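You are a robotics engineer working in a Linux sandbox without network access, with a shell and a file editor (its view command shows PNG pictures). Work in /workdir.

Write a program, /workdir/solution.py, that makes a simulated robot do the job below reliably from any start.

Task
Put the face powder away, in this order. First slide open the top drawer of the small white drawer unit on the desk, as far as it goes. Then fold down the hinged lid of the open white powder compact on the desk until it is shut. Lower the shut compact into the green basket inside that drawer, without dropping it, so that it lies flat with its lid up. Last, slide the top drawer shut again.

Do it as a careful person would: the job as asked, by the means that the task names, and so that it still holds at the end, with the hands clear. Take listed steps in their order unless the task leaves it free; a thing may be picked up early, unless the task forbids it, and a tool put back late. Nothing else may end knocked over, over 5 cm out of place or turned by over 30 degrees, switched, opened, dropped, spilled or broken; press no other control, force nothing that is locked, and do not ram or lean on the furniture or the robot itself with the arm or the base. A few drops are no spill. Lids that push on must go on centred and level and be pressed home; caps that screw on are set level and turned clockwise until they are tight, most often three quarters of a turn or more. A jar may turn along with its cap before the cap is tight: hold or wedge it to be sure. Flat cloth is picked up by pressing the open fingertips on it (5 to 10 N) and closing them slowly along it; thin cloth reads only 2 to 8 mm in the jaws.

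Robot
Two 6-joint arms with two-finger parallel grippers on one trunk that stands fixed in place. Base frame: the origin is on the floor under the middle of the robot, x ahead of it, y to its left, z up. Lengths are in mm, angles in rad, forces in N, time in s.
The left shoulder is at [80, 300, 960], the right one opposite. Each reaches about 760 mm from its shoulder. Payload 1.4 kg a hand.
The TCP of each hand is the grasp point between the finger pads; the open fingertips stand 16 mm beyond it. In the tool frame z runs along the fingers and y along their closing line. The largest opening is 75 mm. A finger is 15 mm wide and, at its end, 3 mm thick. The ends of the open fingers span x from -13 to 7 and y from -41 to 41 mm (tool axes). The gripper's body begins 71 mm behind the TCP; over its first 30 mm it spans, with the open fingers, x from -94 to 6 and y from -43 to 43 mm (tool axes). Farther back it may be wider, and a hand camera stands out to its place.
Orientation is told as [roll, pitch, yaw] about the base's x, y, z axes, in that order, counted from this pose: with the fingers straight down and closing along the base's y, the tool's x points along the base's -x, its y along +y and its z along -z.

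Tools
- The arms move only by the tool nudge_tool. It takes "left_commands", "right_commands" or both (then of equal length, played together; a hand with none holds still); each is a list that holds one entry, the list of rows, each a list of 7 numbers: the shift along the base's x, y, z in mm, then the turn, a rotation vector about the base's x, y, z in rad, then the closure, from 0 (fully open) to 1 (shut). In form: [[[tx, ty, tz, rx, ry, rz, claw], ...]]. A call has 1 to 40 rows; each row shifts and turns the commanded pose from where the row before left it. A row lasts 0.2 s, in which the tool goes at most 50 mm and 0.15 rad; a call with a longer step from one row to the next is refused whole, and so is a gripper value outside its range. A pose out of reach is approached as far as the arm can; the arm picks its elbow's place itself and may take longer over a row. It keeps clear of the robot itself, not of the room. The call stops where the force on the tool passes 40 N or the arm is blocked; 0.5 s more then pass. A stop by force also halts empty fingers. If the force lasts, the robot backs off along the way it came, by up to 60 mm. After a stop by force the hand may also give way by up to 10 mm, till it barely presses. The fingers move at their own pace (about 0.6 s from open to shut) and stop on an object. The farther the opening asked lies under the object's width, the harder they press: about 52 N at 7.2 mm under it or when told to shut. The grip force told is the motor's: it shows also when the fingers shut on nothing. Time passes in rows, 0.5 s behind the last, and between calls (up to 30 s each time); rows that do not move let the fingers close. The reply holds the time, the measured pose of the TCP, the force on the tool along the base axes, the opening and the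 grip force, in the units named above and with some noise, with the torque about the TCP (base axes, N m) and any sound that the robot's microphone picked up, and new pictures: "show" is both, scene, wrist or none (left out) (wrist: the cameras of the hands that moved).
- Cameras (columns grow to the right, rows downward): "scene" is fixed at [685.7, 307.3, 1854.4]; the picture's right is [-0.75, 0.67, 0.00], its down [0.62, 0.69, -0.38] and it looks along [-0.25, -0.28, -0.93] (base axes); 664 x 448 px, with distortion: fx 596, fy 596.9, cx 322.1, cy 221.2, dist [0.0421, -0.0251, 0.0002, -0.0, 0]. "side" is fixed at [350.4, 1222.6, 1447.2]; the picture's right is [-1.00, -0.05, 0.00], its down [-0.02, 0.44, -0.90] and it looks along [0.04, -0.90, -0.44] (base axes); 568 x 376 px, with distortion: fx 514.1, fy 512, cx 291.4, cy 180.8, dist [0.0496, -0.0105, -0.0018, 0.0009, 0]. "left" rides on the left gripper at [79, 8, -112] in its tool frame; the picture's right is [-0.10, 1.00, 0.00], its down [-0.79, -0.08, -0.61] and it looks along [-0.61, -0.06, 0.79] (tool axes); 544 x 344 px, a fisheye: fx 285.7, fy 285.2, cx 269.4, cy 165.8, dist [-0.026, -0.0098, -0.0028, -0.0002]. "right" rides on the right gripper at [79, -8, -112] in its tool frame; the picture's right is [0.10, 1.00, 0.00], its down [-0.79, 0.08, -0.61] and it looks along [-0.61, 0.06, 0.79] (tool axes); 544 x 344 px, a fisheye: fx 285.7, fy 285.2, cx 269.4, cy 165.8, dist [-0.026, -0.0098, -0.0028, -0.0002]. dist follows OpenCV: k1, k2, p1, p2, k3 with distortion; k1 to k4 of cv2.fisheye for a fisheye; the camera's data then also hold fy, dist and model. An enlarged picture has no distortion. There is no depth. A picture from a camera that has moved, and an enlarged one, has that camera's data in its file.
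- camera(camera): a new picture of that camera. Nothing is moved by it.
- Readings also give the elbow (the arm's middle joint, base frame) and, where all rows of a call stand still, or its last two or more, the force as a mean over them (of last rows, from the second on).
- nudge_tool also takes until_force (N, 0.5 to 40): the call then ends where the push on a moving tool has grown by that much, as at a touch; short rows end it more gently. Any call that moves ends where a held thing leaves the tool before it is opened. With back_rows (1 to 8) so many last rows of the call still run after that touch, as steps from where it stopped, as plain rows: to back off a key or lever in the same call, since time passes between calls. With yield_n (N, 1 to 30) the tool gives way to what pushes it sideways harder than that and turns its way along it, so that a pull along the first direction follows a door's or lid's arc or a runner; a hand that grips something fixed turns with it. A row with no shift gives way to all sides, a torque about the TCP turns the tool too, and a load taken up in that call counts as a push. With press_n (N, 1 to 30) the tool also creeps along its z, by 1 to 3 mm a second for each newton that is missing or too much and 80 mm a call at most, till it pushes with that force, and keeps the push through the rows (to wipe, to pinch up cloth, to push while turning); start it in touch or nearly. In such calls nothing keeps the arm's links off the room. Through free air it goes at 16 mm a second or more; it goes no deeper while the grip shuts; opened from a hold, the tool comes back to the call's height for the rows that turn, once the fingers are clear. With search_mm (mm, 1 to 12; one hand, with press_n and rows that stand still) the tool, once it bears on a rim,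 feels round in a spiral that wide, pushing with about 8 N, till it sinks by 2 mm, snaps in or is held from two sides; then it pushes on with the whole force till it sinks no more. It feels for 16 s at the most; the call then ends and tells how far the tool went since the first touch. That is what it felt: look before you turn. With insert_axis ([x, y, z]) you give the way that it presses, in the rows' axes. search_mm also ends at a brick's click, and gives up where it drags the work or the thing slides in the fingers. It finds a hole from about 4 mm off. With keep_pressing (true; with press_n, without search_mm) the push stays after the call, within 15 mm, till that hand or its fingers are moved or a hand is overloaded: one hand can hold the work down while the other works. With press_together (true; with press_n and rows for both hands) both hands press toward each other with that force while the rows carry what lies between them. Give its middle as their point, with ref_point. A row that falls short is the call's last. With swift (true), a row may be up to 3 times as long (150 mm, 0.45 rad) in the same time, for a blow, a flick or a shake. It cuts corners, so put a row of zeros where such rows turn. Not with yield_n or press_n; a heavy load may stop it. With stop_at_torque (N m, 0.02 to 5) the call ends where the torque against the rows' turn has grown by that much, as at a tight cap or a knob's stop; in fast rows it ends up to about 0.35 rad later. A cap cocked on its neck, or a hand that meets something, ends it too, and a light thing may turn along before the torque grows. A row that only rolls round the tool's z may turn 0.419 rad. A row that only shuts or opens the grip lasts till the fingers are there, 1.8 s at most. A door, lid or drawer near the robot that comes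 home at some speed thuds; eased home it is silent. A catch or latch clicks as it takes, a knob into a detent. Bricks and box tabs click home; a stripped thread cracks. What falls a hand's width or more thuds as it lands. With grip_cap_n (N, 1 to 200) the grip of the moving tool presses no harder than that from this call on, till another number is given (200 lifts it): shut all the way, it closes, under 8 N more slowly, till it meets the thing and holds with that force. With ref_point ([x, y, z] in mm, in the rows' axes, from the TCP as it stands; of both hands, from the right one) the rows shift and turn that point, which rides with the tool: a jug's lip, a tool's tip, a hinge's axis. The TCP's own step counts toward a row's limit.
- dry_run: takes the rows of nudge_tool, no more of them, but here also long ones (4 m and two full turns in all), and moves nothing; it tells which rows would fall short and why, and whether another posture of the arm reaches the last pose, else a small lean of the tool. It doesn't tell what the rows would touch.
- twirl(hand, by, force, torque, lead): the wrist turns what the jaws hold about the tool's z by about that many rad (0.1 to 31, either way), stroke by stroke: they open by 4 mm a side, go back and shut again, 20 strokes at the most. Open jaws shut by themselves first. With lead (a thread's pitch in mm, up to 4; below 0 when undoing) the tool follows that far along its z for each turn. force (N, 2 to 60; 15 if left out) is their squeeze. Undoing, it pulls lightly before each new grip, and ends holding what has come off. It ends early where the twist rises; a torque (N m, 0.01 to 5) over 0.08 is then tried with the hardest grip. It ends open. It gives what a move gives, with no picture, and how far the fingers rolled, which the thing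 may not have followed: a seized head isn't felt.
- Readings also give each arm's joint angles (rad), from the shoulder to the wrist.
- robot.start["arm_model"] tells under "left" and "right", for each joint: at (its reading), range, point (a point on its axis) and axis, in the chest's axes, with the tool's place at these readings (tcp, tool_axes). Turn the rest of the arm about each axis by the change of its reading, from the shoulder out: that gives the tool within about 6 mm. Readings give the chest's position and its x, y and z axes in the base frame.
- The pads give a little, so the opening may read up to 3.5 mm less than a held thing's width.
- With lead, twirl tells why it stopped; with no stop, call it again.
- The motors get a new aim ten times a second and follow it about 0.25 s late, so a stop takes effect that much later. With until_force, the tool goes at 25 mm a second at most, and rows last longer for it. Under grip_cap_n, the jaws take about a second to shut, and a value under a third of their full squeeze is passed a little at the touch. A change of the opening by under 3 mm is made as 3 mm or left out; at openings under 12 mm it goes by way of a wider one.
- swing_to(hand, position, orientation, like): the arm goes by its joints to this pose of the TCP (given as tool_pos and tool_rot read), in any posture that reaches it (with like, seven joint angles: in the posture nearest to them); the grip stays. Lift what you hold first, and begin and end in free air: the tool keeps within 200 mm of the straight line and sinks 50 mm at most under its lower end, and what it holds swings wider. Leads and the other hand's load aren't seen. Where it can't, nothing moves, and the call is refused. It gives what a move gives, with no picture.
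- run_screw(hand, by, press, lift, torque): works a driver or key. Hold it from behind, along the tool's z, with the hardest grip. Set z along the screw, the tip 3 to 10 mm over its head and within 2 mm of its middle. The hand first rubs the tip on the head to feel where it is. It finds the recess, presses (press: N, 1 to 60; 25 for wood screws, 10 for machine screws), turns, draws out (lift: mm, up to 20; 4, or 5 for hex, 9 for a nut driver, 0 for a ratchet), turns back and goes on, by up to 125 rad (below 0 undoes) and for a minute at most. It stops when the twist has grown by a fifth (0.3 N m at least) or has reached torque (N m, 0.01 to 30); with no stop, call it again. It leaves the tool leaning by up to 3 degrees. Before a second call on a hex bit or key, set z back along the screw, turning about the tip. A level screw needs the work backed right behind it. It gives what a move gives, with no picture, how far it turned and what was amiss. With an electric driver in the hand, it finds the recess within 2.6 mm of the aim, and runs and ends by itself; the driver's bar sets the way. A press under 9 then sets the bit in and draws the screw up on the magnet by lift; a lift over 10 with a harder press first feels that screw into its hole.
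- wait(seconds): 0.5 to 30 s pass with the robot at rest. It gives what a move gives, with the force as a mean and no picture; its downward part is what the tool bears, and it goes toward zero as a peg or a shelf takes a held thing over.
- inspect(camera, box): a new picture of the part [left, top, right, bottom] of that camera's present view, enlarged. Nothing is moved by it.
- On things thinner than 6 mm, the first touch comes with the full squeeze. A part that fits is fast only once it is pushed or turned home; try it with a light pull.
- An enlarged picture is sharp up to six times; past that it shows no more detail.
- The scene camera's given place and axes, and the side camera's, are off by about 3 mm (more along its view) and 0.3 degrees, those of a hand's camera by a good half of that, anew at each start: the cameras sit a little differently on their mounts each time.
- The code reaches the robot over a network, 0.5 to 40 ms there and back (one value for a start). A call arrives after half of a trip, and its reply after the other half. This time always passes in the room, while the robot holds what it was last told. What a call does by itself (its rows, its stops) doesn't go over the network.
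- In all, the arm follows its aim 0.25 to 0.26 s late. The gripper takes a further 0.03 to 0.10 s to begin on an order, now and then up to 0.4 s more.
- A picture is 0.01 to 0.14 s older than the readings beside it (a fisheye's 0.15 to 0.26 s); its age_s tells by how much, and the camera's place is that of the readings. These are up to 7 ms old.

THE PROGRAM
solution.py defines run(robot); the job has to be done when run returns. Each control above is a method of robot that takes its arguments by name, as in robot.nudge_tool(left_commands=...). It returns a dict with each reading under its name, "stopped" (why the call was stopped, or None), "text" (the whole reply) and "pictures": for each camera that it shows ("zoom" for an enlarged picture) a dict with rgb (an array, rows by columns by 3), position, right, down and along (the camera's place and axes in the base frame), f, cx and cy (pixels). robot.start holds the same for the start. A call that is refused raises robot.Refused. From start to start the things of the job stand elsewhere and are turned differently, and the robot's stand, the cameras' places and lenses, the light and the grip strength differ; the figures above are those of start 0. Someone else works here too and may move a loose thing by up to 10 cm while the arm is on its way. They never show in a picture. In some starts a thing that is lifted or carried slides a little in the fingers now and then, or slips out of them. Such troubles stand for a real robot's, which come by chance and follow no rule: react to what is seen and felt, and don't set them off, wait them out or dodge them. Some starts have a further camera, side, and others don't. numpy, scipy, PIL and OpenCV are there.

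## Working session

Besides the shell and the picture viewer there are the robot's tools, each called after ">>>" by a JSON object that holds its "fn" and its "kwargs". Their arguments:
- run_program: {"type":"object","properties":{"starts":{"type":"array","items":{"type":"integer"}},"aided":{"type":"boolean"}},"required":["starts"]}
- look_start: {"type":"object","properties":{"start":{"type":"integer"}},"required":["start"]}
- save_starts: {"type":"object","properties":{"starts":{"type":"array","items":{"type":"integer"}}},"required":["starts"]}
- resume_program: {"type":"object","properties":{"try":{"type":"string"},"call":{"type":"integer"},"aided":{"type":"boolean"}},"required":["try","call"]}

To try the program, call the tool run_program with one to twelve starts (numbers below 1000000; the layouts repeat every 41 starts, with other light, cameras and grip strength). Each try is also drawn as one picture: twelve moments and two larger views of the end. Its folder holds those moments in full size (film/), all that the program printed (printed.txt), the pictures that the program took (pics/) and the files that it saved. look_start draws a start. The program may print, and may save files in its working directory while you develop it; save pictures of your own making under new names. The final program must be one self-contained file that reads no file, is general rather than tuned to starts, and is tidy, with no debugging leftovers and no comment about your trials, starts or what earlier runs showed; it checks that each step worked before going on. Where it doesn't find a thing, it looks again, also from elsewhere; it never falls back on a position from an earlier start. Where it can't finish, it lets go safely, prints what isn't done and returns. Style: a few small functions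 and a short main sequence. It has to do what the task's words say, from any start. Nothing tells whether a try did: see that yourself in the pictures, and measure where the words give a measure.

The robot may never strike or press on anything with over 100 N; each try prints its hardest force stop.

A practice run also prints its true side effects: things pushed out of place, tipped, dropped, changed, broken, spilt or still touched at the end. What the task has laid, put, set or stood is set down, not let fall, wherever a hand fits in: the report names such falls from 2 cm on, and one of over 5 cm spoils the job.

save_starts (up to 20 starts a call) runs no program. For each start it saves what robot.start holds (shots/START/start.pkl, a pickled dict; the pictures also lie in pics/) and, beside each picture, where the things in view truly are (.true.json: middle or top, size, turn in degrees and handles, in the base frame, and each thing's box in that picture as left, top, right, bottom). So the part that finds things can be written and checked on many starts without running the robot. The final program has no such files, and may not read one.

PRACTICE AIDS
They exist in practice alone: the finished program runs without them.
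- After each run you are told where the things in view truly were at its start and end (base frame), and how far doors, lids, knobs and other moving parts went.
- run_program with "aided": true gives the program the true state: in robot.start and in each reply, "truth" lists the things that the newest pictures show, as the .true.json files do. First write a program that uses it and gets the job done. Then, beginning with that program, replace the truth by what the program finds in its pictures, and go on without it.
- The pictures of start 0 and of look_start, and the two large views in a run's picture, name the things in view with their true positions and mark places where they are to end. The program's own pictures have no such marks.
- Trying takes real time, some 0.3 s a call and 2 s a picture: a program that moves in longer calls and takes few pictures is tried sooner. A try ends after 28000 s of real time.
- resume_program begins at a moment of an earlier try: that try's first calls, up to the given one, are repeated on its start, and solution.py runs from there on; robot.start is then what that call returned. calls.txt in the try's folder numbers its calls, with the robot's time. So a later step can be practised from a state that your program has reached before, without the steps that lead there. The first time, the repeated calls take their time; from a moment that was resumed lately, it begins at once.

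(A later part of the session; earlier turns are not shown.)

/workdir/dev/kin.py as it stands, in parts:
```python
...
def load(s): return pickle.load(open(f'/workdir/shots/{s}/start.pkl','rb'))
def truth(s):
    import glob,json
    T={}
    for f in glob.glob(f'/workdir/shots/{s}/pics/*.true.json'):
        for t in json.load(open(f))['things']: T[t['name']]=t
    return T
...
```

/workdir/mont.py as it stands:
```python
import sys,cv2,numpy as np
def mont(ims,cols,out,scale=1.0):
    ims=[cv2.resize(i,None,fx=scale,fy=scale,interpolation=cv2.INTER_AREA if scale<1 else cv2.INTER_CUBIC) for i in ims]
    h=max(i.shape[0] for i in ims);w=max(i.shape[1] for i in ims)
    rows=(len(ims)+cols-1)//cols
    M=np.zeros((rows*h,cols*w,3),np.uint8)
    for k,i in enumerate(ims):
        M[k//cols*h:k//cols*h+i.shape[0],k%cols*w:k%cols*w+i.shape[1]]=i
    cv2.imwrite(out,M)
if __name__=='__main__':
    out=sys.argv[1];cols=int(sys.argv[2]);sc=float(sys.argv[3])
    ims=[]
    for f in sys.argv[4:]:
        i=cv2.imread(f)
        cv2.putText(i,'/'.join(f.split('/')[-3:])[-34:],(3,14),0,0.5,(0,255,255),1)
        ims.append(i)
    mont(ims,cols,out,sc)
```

View /tmp/m.png

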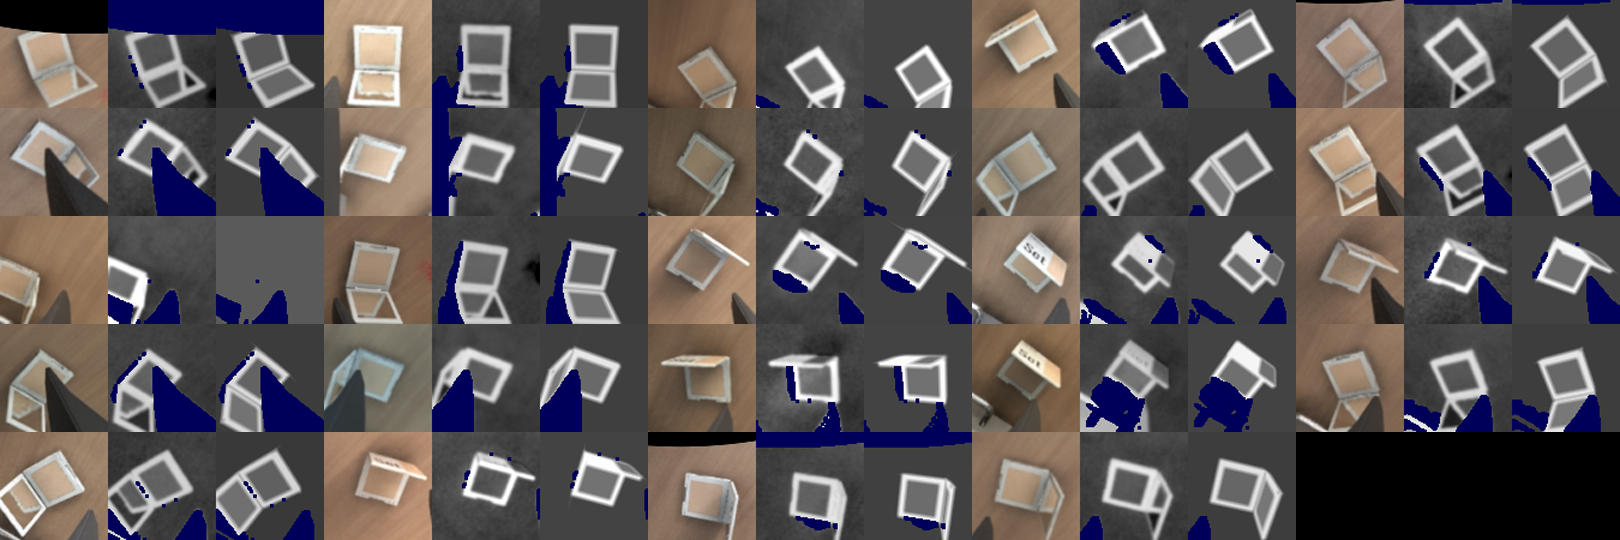

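```bash
cd /workdir; ls; ls dev runs; cat dev/kin.py; cat dev/mot.py
```

```text
dev
mont.py
pics
runs
shots
solution.py
start0
tab.py
dev:
__pycache__
kin.py
mot.py
place_study.py
show.py
vis.py

runs:
002_start1
004_start0
005_start0
006_start0
007_start1
008_start0
009_start0
import numpy as np, pickle, cv2
from scipy.spatial.transform import Rotation as Ro
from scipy.optimize import least_squares
DOWN=np.diag([-1.,1,-1])
def rv(v): return Ro.from_rotvec(v).as_matrix()
def tool_R(rpy): return Ro.from_euler('xyz',rpy).as_matrix()@DOWN
def lean_R(az,lean,roll=0):
    # tool z leans toward azimuth az by lean; roll about own z
    return rv([0,0,az])@rv([0,-lean,0])@DOWN@rv([0,0,roll])
class Arm:
    def __init__(s,start,hand):
        m=start['arm_model'][hand]; k=[0,1,3,4,5,6]
        s.at=np.array(m['at'])[k]; s.rng=np.array(m['range'])[k]
        c=np.array(start['chest position'])
        s.pt=np.array(m['point'])[k]+c; s.ax=np.array(m['axis'])[k]; s.ax/=np.linalg.norm(s.ax,axis=1)[:,None]
        s.tcp=np.array(m['tcp'])+c; s.R=np.array(m['tool_axes']).T
    def fk(s,q,pts=False):
        R=np.eye(3);t=np.zeros(3);P=[]
        for a,p,d in zip(s.ax,s.pt,q-s.at):
            P.append(R@p+t)
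            r=rv(a*d); t=R@(p-r@p)+t; R=R@r
        if pts: return R@s.tcp+t,R@s.R,np.array(P)
        return R@s.tcp+t,R@s.R
    def ik(s,p,R,q0=None):
        def f(q):
            a,b=s.fk(q); return np.r_[a-p,200*Ro.from_matrix(R@b.T).as_rotvec()]
        r=least_squares(f,s.at if q0 is None else np.clip(q0,s.rng[:,0]+1e-6,s.rng[:,1]-1e-6),bounds=s.rng.T,max_nfev=60)
        return r.x,np.linalg.norm(r.fun)
def project(pic,P):
    P=np.atleast_2d(np.asarray(P,float))
    C=(P-pic['position'])@np.array([pic['right'],pic['down'],pic['along']]).T
    x,y=C[:,0]/C[:,2],C[:,1]/C[:,2]; d=pic.get('dist',None)
    if pic.get('model')=='fisheye':
        r=np.hypot(C[:,0],C[:,1])+1e-9; th=np.arctan2(r,C[:,2]); t2=th*th
        k=th*(1+t2*(d[0]+t2*(d[1]+t2*(d[2]+t2*d[3]))))/r; x,y=C[:,0]*k,C[:,1]*k
    elif d is not None:
        r2=x*x+y*y; k=1+r2*(d[0]+r2*(d[1]+r2*d[4]))
        x,y=x*k+2*d[2]*x*y+d[3]*(r2+2*x*x),y*k+d[2]*(r2+2*y*y)+2*d[3]*x*y
    return np.c_[pic['cx']+pic['f']*x,pic['cy']+pic.get('fy',pic['f'])*y]
def rays(pic,uv):
    uv=np.atleast_2d(np.asarray(uv,float))
    K=np.array([[pic['f'],0,pic['cx']],[0,pic.get('fy',pic['f']),pic['cy']],[0,0,1]])
    if pic.get('model')=='fisheye': n=cv2.fisheye.undistortPoints(uv[None],K,np.array(pic['dist'],float))[0]
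    else: n=cv2.undistortPoints(uv[:,None],K,np.array(pic.get('dist',[0]*5),float))[:,0]
    r=np.c_[n,np.ones(len(n))]@np.array([pic['right'],pic['down'],pic['along']])
    return r/np.linalg.norm(r,axis=1)[:,None]
def on_z(pic,uv,z):
    r=rays(pic,uv); p=np.array(pic['position']); return p+r*((z-p[2])/r[:,2])[:,None]
def load(s): return pickle.load(open(f'/workdir/shots/{s}/start.pkl','rb'))
def truth(s):
    import glob,json
    T={}
    for f in glob.glob(f'/workdir/shots/{s}/pics/*.true.json'):
        for t in json.load(open(f))['things']: T[t['name']]=t
    return T
def rectify(pic,o,ex,ey,xr,yr,res=2,grid=20):
    xs=np.arange(xr[0],xr[1],1/res); ys=np.arange(yr[1],yr[0],-1/res)
    X,Y=np.meshgrid(xs,ys); P=np.array(o)+X.reshape(-1,1)*np.array(ex)+Y.reshape(-1,1)*np.array(ey)
    uv=project(pic,P).reshape(*X.shape,2).astype(np.float32)
    im=cv2.remap(np.ascontiguousarray(pic['rgb'][...,::-1]),uv[...,0],uv[...,1],cv2.INTER_LINEAR)
    if grid:
        for x in range(int(np.ceil(xr[0]/grid))*grid,xr[1],grid):
            c=int((x-xr[0])*res); im[::6,c]=(0,255,255); cv2.putText(im,str(x),(c+1,10),0,0.35,(0,0,255),1)
        for y in range(int(np.floor(yr[1]/grid))*grid,yr[0],-grid):
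            c=int((yr[1]-y)*res); im[c,::6]=(0,255,255); cv2.putText(im,str(y),(0,c-1),0,0.35,(0,0,255),1)
    return im
def logpics(run):
    L=pickle.load(open(f'/workdir/runs/{run}/log.pkl','rb'))
    return [(t,c,p,r) for t,r in L for c,p in (r.get('pictures') or {}).items()]
from kin import *
import time
np.set_printoptions(precision=1,suppress=True,linewidth=160)
LOG=[]
rad=np.radians
def keep(tag,r):
    LOG.append((tag,r)); return r
def dump():
    pickle.dump(LOG,open('log.pkl','wb'))
class Hand:
    def __init__(s,robot,name,claw=0.):
        s.robot=robot;s.n=name;s.r=robot.start
        if name+'_tool_pos' not in s.r: s.r=robot.wait(seconds=0.5)
        s.claw=claw; s.goal=s.pose()
    def pose(s): return np.array(s.r[s.n+'_tool_pos']),tool_R(s.r[s.n+'_tool_rot'])
    def say(s,tag):
        p,R=s.pose()
        ex=[f'{k}: {v}' for k,v in s.r.items() if not any(w in k for w in ('_tool_','_force','_torque','_gap','_joint','_elbow','chest','allow','truth','pictures','text','clock','stopped'))]
        print(f"{tag:7s} t={s.r['clock']:.1f} p={p} err={p-s.goal[0]} rerr={np.degrees(Ro.from_matrix(R@s.goal[1].T).as_rotvec())} F={np.array(s.r[s.n+'_force'])} gap={s.r[s.n+'_finger_gap']} g={s.r[s.n+'_grasp_force']}",s.r['stopped'] or '',*ex)
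    def rows(s,rows,tag='',**k):
        s.r=keep(tag,s.robot.nudge_tool(**{s.n+'_commands':[[[float(x) for x in r] for r in rows]]},**k))
        s.say(tag); return s.r
    def shift(s,d=(0,0,0),w=(0,0,0),claw=None,step=40,turn=0.12,tag='',n=1,goal=None,**k):
        if claw is not None: s.claw=claw
        d=np.array(d,float);w=np.array(w,float)
        s.goal=goal or (s.goal[0]+d,rv(w)@s.goal[1])
        n=int(min(40,max(n,np.ceil(np.linalg.norm(d)/step),np.ceil(np.linalg.norm(w)/turn))))
        return s.rows([[*(d/n),*(w/n),s.claw]]*n,tag,**k)
    def move(s,p=None,R=None,fix=0,**k):
        p=s.goal[0] if p is None else np.array(p,float); R=s.goal[1] if R is None else R
        for i in range(fix+1):
            a,b=s.pose()
            if i and np.linalg.norm(p-a)<1.5: break
            s.shift(p-a,Ro.from_matrix(R@b.T).as_rotvec(),goal=(p,R),**k)
        return s.r
    def pic(s,cam=None,tag='pic'):
        r=keep(tag,s.robot.camera(camera=cam or s.n)); s.last=r
        return r['pictures'][cam or s.n]
def tr(r,name):
    for t in r['truth']:
        if t['name']==name: return t
def zoom(robot,cam,pic,P,half,tag='z'):
    u,v=project(pic,P)[0]; H,W=pic['rgb'].shape[:2]
    b=[int(max(0,u-half)),int(max(0,v-half*.7)),int(min(W,u+half)),int(min(H,v+half*.7))]
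    if b[2]-b[0]<10 or b[3]-b[1]<10: return None
    return keep(tag,robot.inspect(camera=cam,box=b))
```

```bash
cd /workdir; cat dev/vis.py; cat solution.py; cat dev/place_study.py
```

```text
import cv2
import numpy as np
from scipy.optimize import least_squares
from scipy.spatial.transform import Rotation

X, Y, Z = np.eye(3)
rad = np.radians
DESK = 720.0

def unit(v):
    return v / (np.linalg.norm(v, axis=-1, keepdims=True) + 1e-9)

def turn(vector):
    return cv2.Rodrigues(np.asarray(vector, float))[0]

def pixels(picture, rays):
    x, y, z = np.array([picture[k] for k in ("right", "down", "along")]) @ rays.T
    off = np.hypot(x, y) + 1e-9
    k = picture.get("dist", np.zeros(5))
    if picture.get("model") == "fisheye":
        angle = np.arctan2(off, z)
        scale = angle * np.polyval([*k[::-1], 1], angle ** 2) / off
    else:
        z = np.maximum(z, 0.2)
        scale = np.polyval([k[1], k[0], 1], np.minimum(off / z, 1) ** 2) / z
    return np.c_[picture["cx"] + picture["f"] * x * scale,
                 picture["cy"] + picture.get("fy", picture["f"]) * y * scale]

def patch(picture, centre, radius, size):
    sight = centre - picture["position"]
    side = unit(np.cross(picture["down"], sight))
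    steps = np.linspace(-radius, radius, size)
    rays = unit(sight + steps[None, :, None] * side + steps[:, None, None] * unit(np.cross(sight, side)))
    pitch = 2 * radius / size / np.linalg.norm(sight)
    smooth = cv2.GaussianBlur(picture["rgb"].astype(np.float32), (0, 0), max(0.4 * pitch * picture["f"], 0.3))
    where = pixels(picture, rays.reshape(-1, 3)).reshape(size, size, 2).astype(np.float32)
    return cv2.remap(smooth, where, None, cv2.INTER_LINEAR), rays, pitch

def box(low, high):
    corners = np.array([[x, y, z] for x in (low[0], high[0]) for y in (low[1], high[1]) for z in (low[2], high[2])], float)
    return corners[[[1, 3, 7, 5], [0, 4, 6, 2], [4, 5, 7, 6], [0, 2, 3, 1], [2, 6, 7, 3], [0, 1, 5, 4]]]

def paint(parts, rays, soft):
    image = np.zeros(len(rays), np.float32)
    for quads, shade in parts:
        normals = unit(np.cross(quads, np.roll(quads, -1, 1))).astype(np.float32)
        inside = np.clip(0.5 + normals @ rays.T / np.float32(soft), 0, 1)
        across = np.maximum(inside[:, :2] + inside[:, 2:] - 1, 0)
        image += np.minimum((across[:, 0] * across[:, 1]).sum(0), 1) * (shade - image)
    return image

def compact_model(lid):
    def swung(quads):
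        return quads @ turn(-lid * Y).T + [-30, 0, 8]
    return [(box((-30, -30, 0), (30, 30, 8)), 1), (box((-22, -23, 8), (22, 23, 8))[:1], 0.25),
            (swung(box((0, -30, 0), (60, 30, 4))), 1), (swung(box((8, -23, 0), (53, 23, 0))[1:2]), 0.35),
            (swung(box((0, 8, 4), (60, 30, 4))[:1]), 0.25)]

def whiteness(rgb):
    tone = np.log((rgb[..., 2] + 5) / (rgb[..., 0] + 5))
    bright = rgb.max(2)
    known = bright > 0.62 * np.percentile(bright, 70)
    known = cv2.erode(known.astype(np.uint8), np.ones((3, 3))) > 0
    return tone, known

class Match:
    def __init__(s, picture, pivot, model, feature, centre, radius, size, blur, foot):
        rgb, rays, pitch = patch(picture, centre, radius, size)
        seen, known = feature(rgb)
        w = known.astype(np.float32)
        seen = cv2.GaussianBlur(seen * w, (0, 0), blur) / (cv2.GaussianBlur(w, (0, 0), blur) + 1e-6)
        s.rays = rays[known].astype(np.float32); s.seen = unit(seen[known] - seen[known].mean())
        s.soft = 3.2 * np.hypot(blur * pitch, 0.5*pitch)
        s.soft = np.hypot(s.soft, 2.5 / picture["f"])
        s.eye = picture["position"]; s.pivot = pivot; s.model = model; s.foot = foot
        s.rgb, s.known, s.allrays = rgb, known, rays
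    def drawn(s, p):
        x, y, yaw, shape, rise, *tilt = p
        level = turn([*tilt, 0]); R = level.T @ turn(yaw * Z)
        t = level.T @ ([x, y, s.foot + rise] - s.pivot) + s.pivot - s.eye
        d = paint([(q @ R.T + t, v) for q, v in s.model(shape)], s.rays, s.soft)
        return unit(d - d.mean())
    def score(s, p):
        return float(s.drawn(p) @ s.seen)
    def refine(s, p, spread, weight=25, nfev=25):
        p = np.array(p, float); scale = np.array([3, 3, .05, .1, 3, .05, .05]); prior = p * [1, 1, 1, 1, 0, 0, 0]
        f = lambda d: np.r_[weight * (s.drawn(p + (d-10) * scale) - s.seen), (p + (d-10) * scale - prior) / spread]
        r = least_squares(f, np.full(7, 10.), diff_step=0.005, max_nfev=nfev, ftol=1e-3, xtol=1e-4)
        return p + (r.x-10) * scale
    def show(s, p):
        a = s.rgb[..., ::-1].astype(np.uint8)
        out = [a]
        for v in (s.seen, s.drawn(p)):
            im = np.zeros(a.shape, np.uint8); im[:] = (90, 0, 0)
            im[s.known] = np.clip(90 + v * np.sqrt(len(v)) * 50, 0, 255)[:, None]; out.append(im)
        return np.hstack(out)
import sys; sys.path.insert(0,'/workdir/dev')
from mot import *
Z=np.array([0,0,1.])
def unit(v): return v/np.linalg.norm(v)
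def st(robot,cam='side'):
    r=robot.camera(camera=cam)
    c=tr(r,'setting powder compact');l=tr(r,'setting powder compact lid')
    print('   ',c and (c['centre'],c['yaw'],c['tilt']),l and l['now'])
    return r
def state(r):
    c=np.array(tr(r,'setting powder compact')['centre']); piv=np.array(tr(r,'setting powder compact lid')['pivot'])
    return c,piv,unit((c-piv)*[1,1,0])
def run(robot):
  try:
    L=Hand(robot,'left')
    r=st(robot); side=r['pictures']['side']
    c,piv,f=state(r)
    L.move(piv+f*48+[0,0,50],lean_R(rad(8),rad(11)),claw=1,fix=1,tag='over',grip_cap_n=200)
    L.shift([0,0,-45],until_force=8,step=3,tag='press');st(robot)
    for i in range(6):
        L.shift([0,0,-10],step=5,tag='more');r=st(robot)
        if tr(r,'setting powder compact lid')['now']<1: break
    zoom(robot,'side',side,c+[0,0,30],50)
    L.shift([0,0,120],tag='up');r=st(robot)
    c,piv,f=state(r)
    zoom(robot,'side',side,c+[0,0,10],40)
    # grasp
    G=lean_R(rad(0),rad(35))
    p=c*[1,1,0]+[-10,0,720+19]
    L.move(p+[-15,0,60],G,claw=0,fix=1,tag='pre');L.pic()
    L.move(p+[0,0,20],G,fix=1,tag='pre');L.pic();st(robot)
    L.shift([0,0,-40],until_force=7,step=3,tag='touch');L.pic()
    zoom(robot,'side',side,c+[0,0,30],60)
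    L.shift([0,0,4],claw=1,n=3,grip_cap_n=25,tag='grip');L.pic();st(robot)
    L.shift([0,0,60],step=15,tag='lift');L.pic();st(robot)
    zoom(robot,'side',side,c+[0,0,80],60)
  finally:
    dump()
import sys; sys.path.insert(0,'/workdir/dev')
from kin import *
from scipy.optimize import differential_evolution
np.set_printoptions(precision=1,suppress=True)
ax=np.array([-1,1,0])/2**.5; lat=np.array([1,1,0])/2**.5
def seg(a,b,n): return np.linspace(a,b,n)
def fingers(gap):
    P=[]
    for s in(-1,1):
        prof=[(16,-13,3),(0,-22,6),(-15,-33,10),(-35,-55,18),(-58,-94,27)]
        for (z0,x0,t0),(z1,x1,t1) in zip(prof,prof[1:]):
            for k in np.linspace(0,1,5):
                z,x,t=z0+(z1-z0)*k,x0+(x1-x0)*k,t0+(t1-t0)*k
                for xx in np.linspace(x,7,5): P+= [[xx,s*gap/2,z],[xx,s*(gap/2+t),z]]
    return np.array(P)
def camera():
    A=np.array([[-.1,1,0],[-.79,-.08,-.61],[-.61,-.06,.79]])
    g=np.array(np.meshgrid(*[[-13,0,13]]*3)).reshape(3,-1).T
    return np.vstack([[86,9,-121]+g@A,seg([-13,0,-115],[75,8,-115],20),seg([6,-43,-71],[6,43,-71],5)])
TILT=float(sys.argv[1]) if len(sys.argv)>1 else 1e-3
F=fingers(66);C=camera()
def rbox(p,hx,hy,r):
    q=np.abs(p[:,:2])-np.c_[hx-r+0*p[:,0],hy-r+0*p[:,0]]
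    return np.linalg.norm(np.maximum(q,0),axis=1)+np.minimum(q.max(1),0)-r
def wall(d,z,top,half):
    a=np.abs(d)-half; b=z-top
    return np.hypot(np.maximum(a,0),np.maximum(b,0))+np.minimum(np.maximum(a,b),0)
def reach(p,R):
    w=p+R@[-44,0,-166.7]-[60,300,960]
    az=np.arctan2(w[1],w[0]); e=np.array([np.cos(az),np.sin(az),0])
    z=R[:,2]; b=np.array([z@e,z[2]]); b/=np.linalg.norm(b); f=np.array([-b[1],b[0]])
    j4=np.array([w@e-20,w[2]])-73.8*b
    return np.linalg.norm(j4)
def clear(x,g,gy,h,detail=False,tilt=0):
    R=lean_R(x[2],x[3],x[5]); d=x[4]
    p=np.array([g[0]+x[0],g[1]+x[1],922+2+16*np.cos(x[3])+7*np.sin(x[3])+30*abs(R[2,1])])
    B=rv([0,0,gy]); D=np.array([ax,lat,[0,0,1]]).T
    out=[]
    for S in (F,C):
        W=p+S@R.T
        q=(W-g*[1,1,0])@B; k=np.clip((976-q[:,2])/56,0,1)*9
        cb=wall(rbox(q,61-k,78-k,16),q[:,2],976,2).min()
        q=(W-h*[1,1,0])@D
        cd=wall(rbox(q+[228,0,0],200,137,20),q[:,2],986,6).min()
        hd=(np.linalg.norm(np.c_[q[:,0],np.maximum(np.abs(q[:,1])-45,0),q[:,2]-954],axis=1)-4).min()
        out+=[cb,min(cd,hd)]
    y=R[:,1]*[1,1,0];y/=np.linalg.norm(y); f=np.array([y[1],-y[0],0])
    cc=p+f*(d+6); K=np.array([cc+a*f*30+b*y*33 for a in(-1,1) for b in(-1,1)])
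    out.append(-rbox((K-g*[1,1,0])@B,51,68,10).max())
    out.append(512-reach(p,R))
    if detail: return np.array(out)
    return -min(out[0]+5,out[1],out[2],out[3],out[4],out[5]*2+6)
if __name__=='__main__':
  for s in range(30):
    T=truth(s)
    if 'green basket' not in T: continue
    h=np.array(T['face drawer']['handles'][0])+320*ax; g=np.array(T['green basket']['centre'])+320*ax; gy=np.radians(T['green basket']['yaw'])
    r=differential_evolution(clear,[(-50,50),(-50,50),(-1.5,.5),(0.1,.9),(-5,15),(-TILT,TILT)],args=(g,gy,h),seed=0,maxiter=40,popsize=10,polish=False)
    x=r.x
    print(s,f'{-r.fun:5.1f}','xy',x[:2],'az,lean',np.degrees(x[[2,3,5]]),'radial',round(np.degrees(np.arctan2(g[1]-300,g[0]-60))),'byaw',(T['green basket']['yaw']+135)%180-135,'d',round(x[4]),clear(x,g,gy,h,True))
```

View /workdir/start0/pics/000_scene.png

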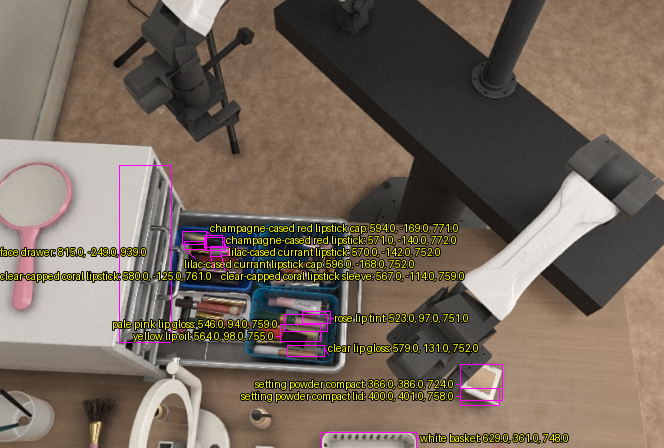

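View /workdir/start0/pics/000_side.png

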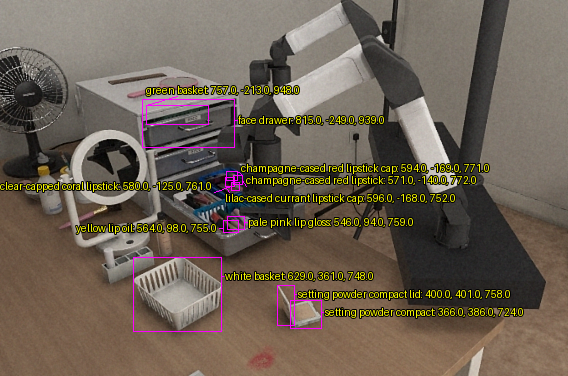

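```bash
cd /workdir; python3 - <<'E'
import sys; sys.path.insert(0,'dev')
from kin import *
from mont import mont
for cam in ('scene','left','right'):
    ims=[load(s)['pictures'][cam]['rgb'][...,::-1] for s in range(12)]
    ims=[cv2.resize(i,(544,360)) for i in ims]
    cv2.imwrite(f'/tmp/{cam}.png',np.vstack([np.hstack(ims[i:i+3]) for i in range(0,12,3)]))
S=load(0); print(S.keys()); print({k:v for k,v in S['pictures']['left'].items() if k!='rgb'})
for k,v in truth(0).items(): print(k,v)
E
```

```text
dict_keys(['stopped', 'text', 'clock', 'left_tool_pos', 'left_tool_rot', 'left_force', 'left_torque', 'left_finger_gap', 'left_grasp_force', 'left_joint angles', 'left_elbow', 'right_tool_pos', 'right_tool_rot', 'right_force', 'right_torque', 'right_finger_gap', 'right_grasp_force', 'right_joint angles', 'right_elbow', 'chest position', 'chest axes', 'pictures', 'arm_model'])
{'position': array([318.2, 307.3, 996.9]), 'right': array([ 0.1045,  0.9945, -0.0061]), 'down': array([ 0.7828, -0.0785,  0.6173]), 'along': array([ 0.6134, -0.0693, -0.7867]), 'f': 285.7, 'cx': 269.4, 'cy': 165.8, 'fy': 285.2, 'dist': array([-0.026 , -0.0098, -0.0028, -0.0002]), 'model': 'fisheye', 'age_s': 0.188}
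face drawer {'name': 'face drawer', 'centre': [815.0, -249.0, 939.0], 'handles': [[662.0, -96.0, 954.0]], 'moves': 'slides', 'axis': [-0.71, 0.71, 0.0], 'now': 0.0, 'shut_open': [0.0, 320.0], 'box': [-20, 282, 130, 400]}
setting powder compact lid {'name': 'setting powder compact lid', 'centre': [400.0, 401.0, 758.0], 'moves': 'turns', 'axis': [-0.41, 0.91, 0.0], 'pivot': [394.0, 398.0, 728.0], 'now': 100.0, 'shut_open': [0.0, 125.0], 'box': [340, 32, 428, 101]}
setting powder compact {'name': 'setting powder compact', 'centre': [366.0, 386.0, 724.0], 'size': [60.0, 60.0, 8.0], 'yaw': -66.0, 'tilt': 0, 'foot_top_z': [720.0, 728.0], 'box': [310, -22, 396, 67]}
green basket {'name': 'green basket', 'centre': [757.0, -213.0, 948.0], 'size': [125.0, 159.0, 56.0], 'yaw': -45.0, 'tilt': 0, 'foot_top_z': [920.0, 976.0]}
champagne-cased red lipstick {'name': 'champagne-cased red lipstick', 'centre': [571.0, -140.0, 772.0], 'size': [18.0, 18.0, 30.0], 'yaw': -144.0, 'tilt': 92, 'foot_top_z': [759.0, 785.0], 'box': [26, 217, 38, 236]}
champagne-cased red lipstick cap {'name': 'champagne-cased red lipstick cap', 'centre': [594.0, -169.0, 771.0], 'size': [18.0, 18.0, 44.0], 'yaw': -144.0, 'tilt': 92, 'foot_top_z': [758.0, 785.0], 'box': [25, 229, 37, 244]}
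rose lip tint {'name': 'rose lip tint', 'centre': [523.0, 97.0, 751.0], 'size': [19.0, 19.0, 63.0], 'yaw': -140.0, 'tilt': 89, 'foot_top_z': [742.0, 761.0], 'box': [114, 190, 129, 202]}
lilac-cased currant lipstick {'name': 'lilac-cased currant lipstick', 'centre': [570.0, -142.0, 752.0], 'size': [20.0, 20.0, 33.0], 'yaw': -136.0, 'tilt': 90, 'foot_top_z': [740.0, 764.0], 'box': [29, 209, 39, 228]}
lilac-cased currant lipstick cap {'name': 'lilac-cased currant lipstick cap', 'centre': [596.0, -168.0, 752.0], 'size': [20.0, 20.0, 40.0], 'yaw': -136.0, 'tilt': 90, 'foot_top_z': [740.0, 764.0], 'box': [34, 226, 42, 239]}
clear lip gloss {'name': 'clear lip gloss', 'centre': [579.0, 131.0, 752.0], 'size': [15.0, 15.0, 77.0], 'yaw': -138.0, 'tilt': 89, 'foot_top_z': [743.0, 761.0]}
pale pink lip gloss {'name': 'pale pink lip gloss', 'centre': [546.0, 94.0, 759.0], 'size': [18.0, 18.0, 90.0], 'yaw': -141.0, 'tilt': 91, 'foot_top_z': [749.0, 769.0], 'box': [111, 193, 139, 225]}
mini lip gloss {'name': 'mini lip gloss', 'centre': [518.0, 87.0, 738.0], 'size': [17.0, 17.0, 58.0], 'yaw': -136.0, 'tilt': 90, 'foot_top_z': [730.0, 747.0]}
clear-capped coral lipstick sleeve {'name': 'clear-capped coral lipstick sleeve', 'centre': [567.0, -114.0, 759.0], 'moves': 'turns', 'axis': [-0.76, 0.64, -0.12], 'pivot': [572.0, -118.0, 759.0], 'now': 810.0, 'shut_open': [0.0, 810.0], 'box': [37, 217, 46, 226]}
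clear-capped coral lipstick {'name': 'clear-capped coral lipstick', 'centre': [580.0, -125.0, 761.0], 'size': [18.0, 18.0, 20.0], 'yaw': 49.0, 'tilt': 97, 'foot_top_z': [749.0, 772.0], 'box': [36, 220, 48, 234]}
yellow lip oil {'name': 'yellow lip oil', 'centre': [564.0, 98.0, 755.0], 'size': [19.0, 19.0, 84.0], 'yaw': -145.0, 'tilt': 96, 'foot_top_z': [741.0, 769.0]}
white basket {'name': 'white basket', 'centre': [629.0, 361.0, 748.0], 'size': [125.0, 159.0, 56.0], 'yaw': -132.0, 'tilt': 0, 'foot_top_z': [720.0, 776.0], 'box': [267, 168, 358, 267]}
```

View /tmp/left.png

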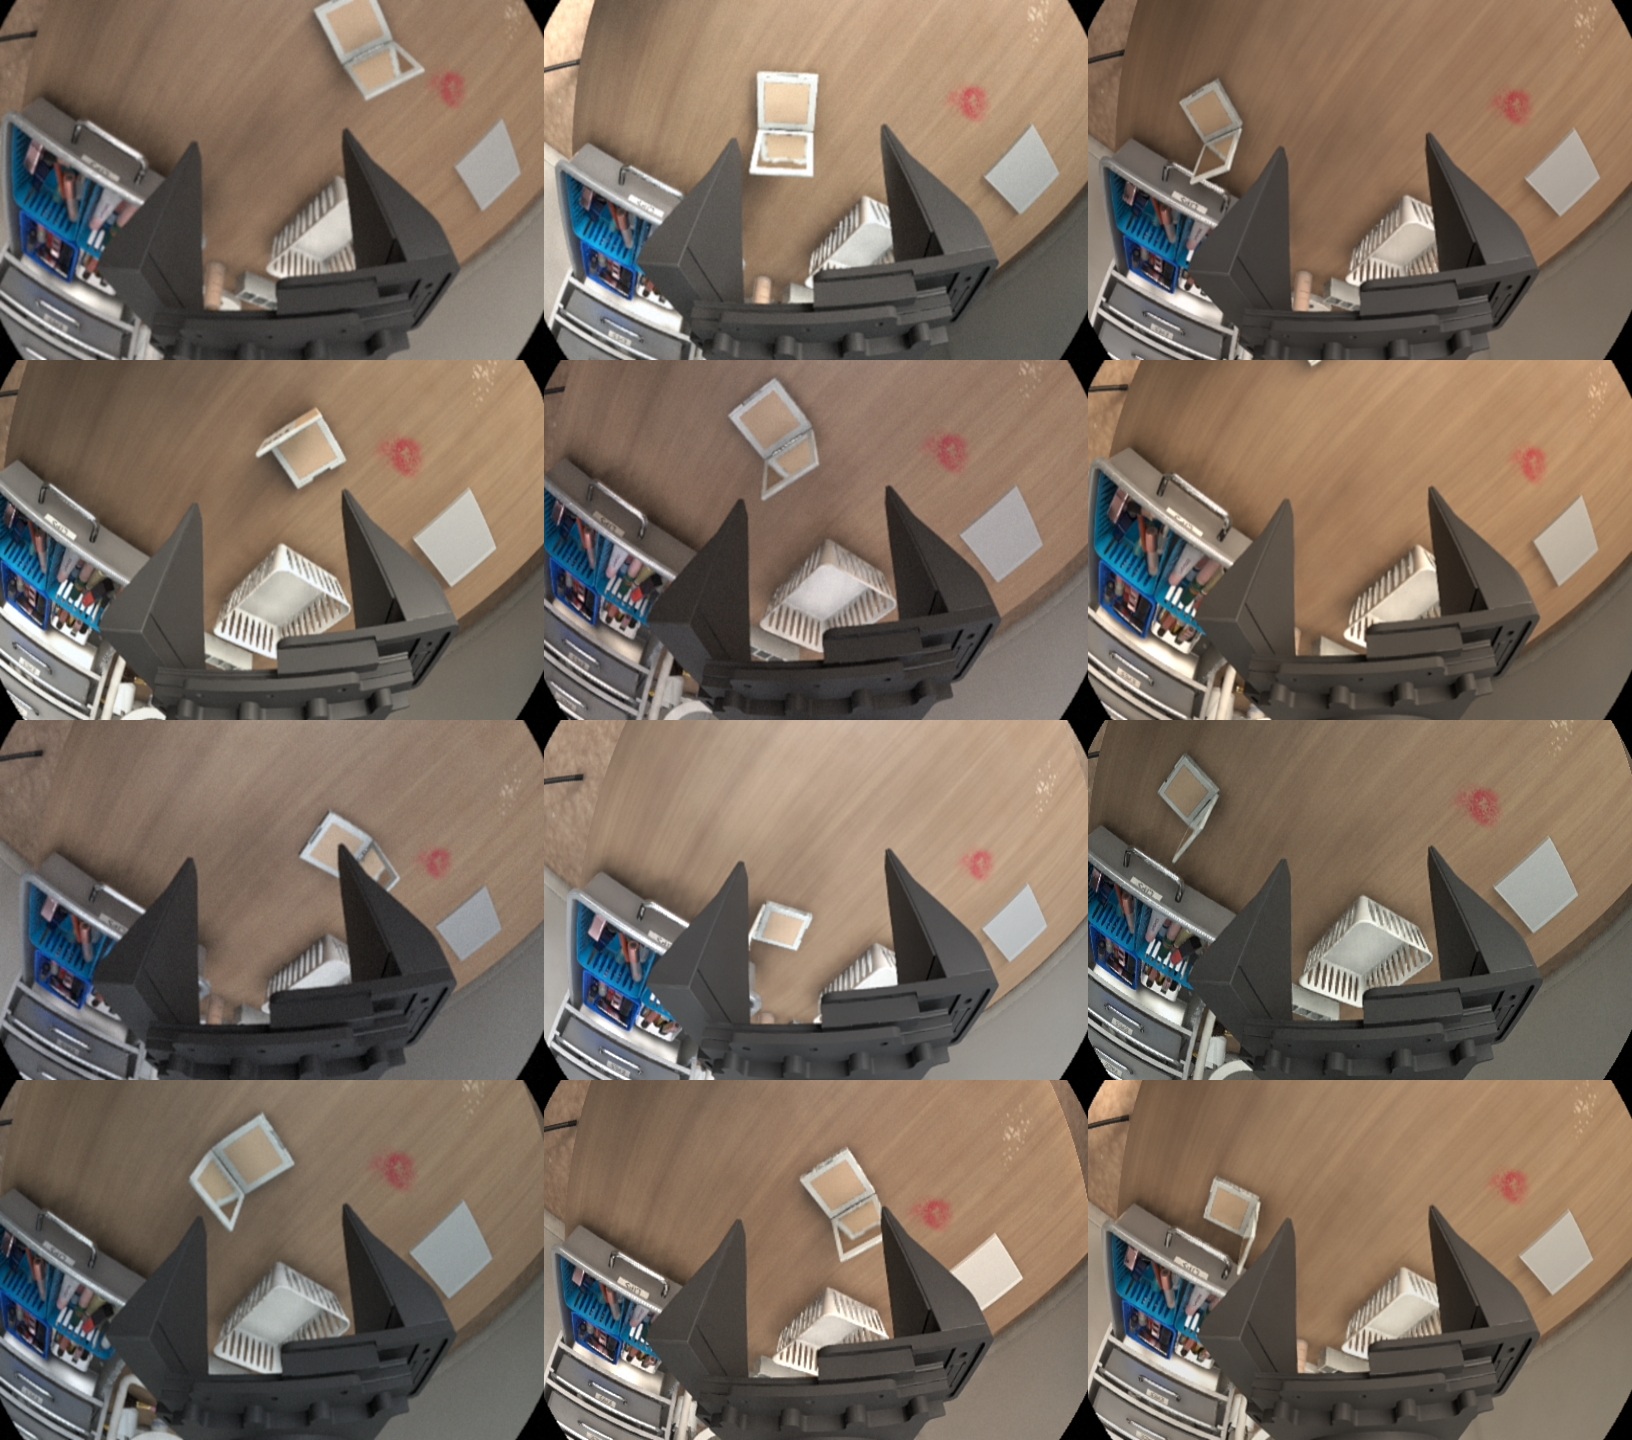

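```bash
cd /workdir; ls runs/*/ | head -80; ls runs/005_start0/pics | head -100; cat runs/005_start0/calls.txt | cut -c1-150 | head -60
```

```text
runs/002_start1/:
pics

runs/004_start0/:
calls.txt
film
film.png
log.pkl
pics
printed.txt
solution.py

runs/005_start0/:
calls.txt
film
film.png
log.pkl
pics
printed.txt
solution.py

runs/006_start0/:
calls.txt
film
film.png
log.pkl
pics
printed.txt
solution.py

runs/007_start1/:
calls.txt
film
film.png
log.pkl
pics
printed.txt
solution.py

runs/008_start0/:
calls.txt
film
film.png
log.pkl
pics
printed.txt
solution.py

runs/009_start0/:
calls.txt
film
film.png
log.pkl
pics
printed.txt
solution.py
000_left.json
000_left.png
000_right.json
000_right.png
000_scene.json
000_scene.png
000_side.json
000_side.png
007_right.json
007_right.png
008_zoom.json
008_zoom.png
013_right.json
013_right.png
014_zoom.json
014_zoom.png
015_zoom.json
015_zoom.png
019_right.json
019_right.png
022_right.json
022_right.png
023_zoom.json
023_zoom.png
024_zoom.json
024_zoom.png
027_right.json
027_right.png
044_right.json
044_right.png
045_side.json
045_side.png
046_scene.json
046_scene.png
047_zoom.json
047_zoom.png
048_zoom.json
048_zoom.png
1 1.8 s nudge_tool
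2 3.1 s nudge_tool
3 5.8 s nudge_tool
4 8.1 s nudge_tool
5 8.8 s nudge_tool
6 8.8 s camera
7 8.8 s inspect
8 9.9 s nudge_tool
9 10.7 s nudge_tool
10 11.5 s nudge_tool
11 11.5 s camera
12 11.5 s inspect
13 11.5 s inspect
14 12.6 s nudge_tool
15 13.7 s nudge_tool
16 14.8 s nudge_tool
17 14.8 s camera
18 17.0 s nudge_tool
19 17.0 s camera
20 17.1 s inspect
21 17.1 s inspect
22 17.8 s nudge_tool
23 19.3 s nudge_tool
24 19.3 s camera
25 20.8 s nudge_tool
26 22.3 s nudge_tool
27 23.9 s nudge_tool
28 25.4 s nudge_tool
29 26.9 s nudge_tool
30 28.4 s nudge_tool
31 29.7 s nudge_tool
32 30.8 s nudge_tool
33 31.9 s nudge_tool
34 33.0 s nudge_tool
35 34.2 s nudge_tool
36 35.3 s nudge_tool
37 36.3 s nudge_tool
38 36.3 s camera
39 36.3 s camera
40 36.3 s camera
41 36.4 s inspect
42 36.4 s inspect
```

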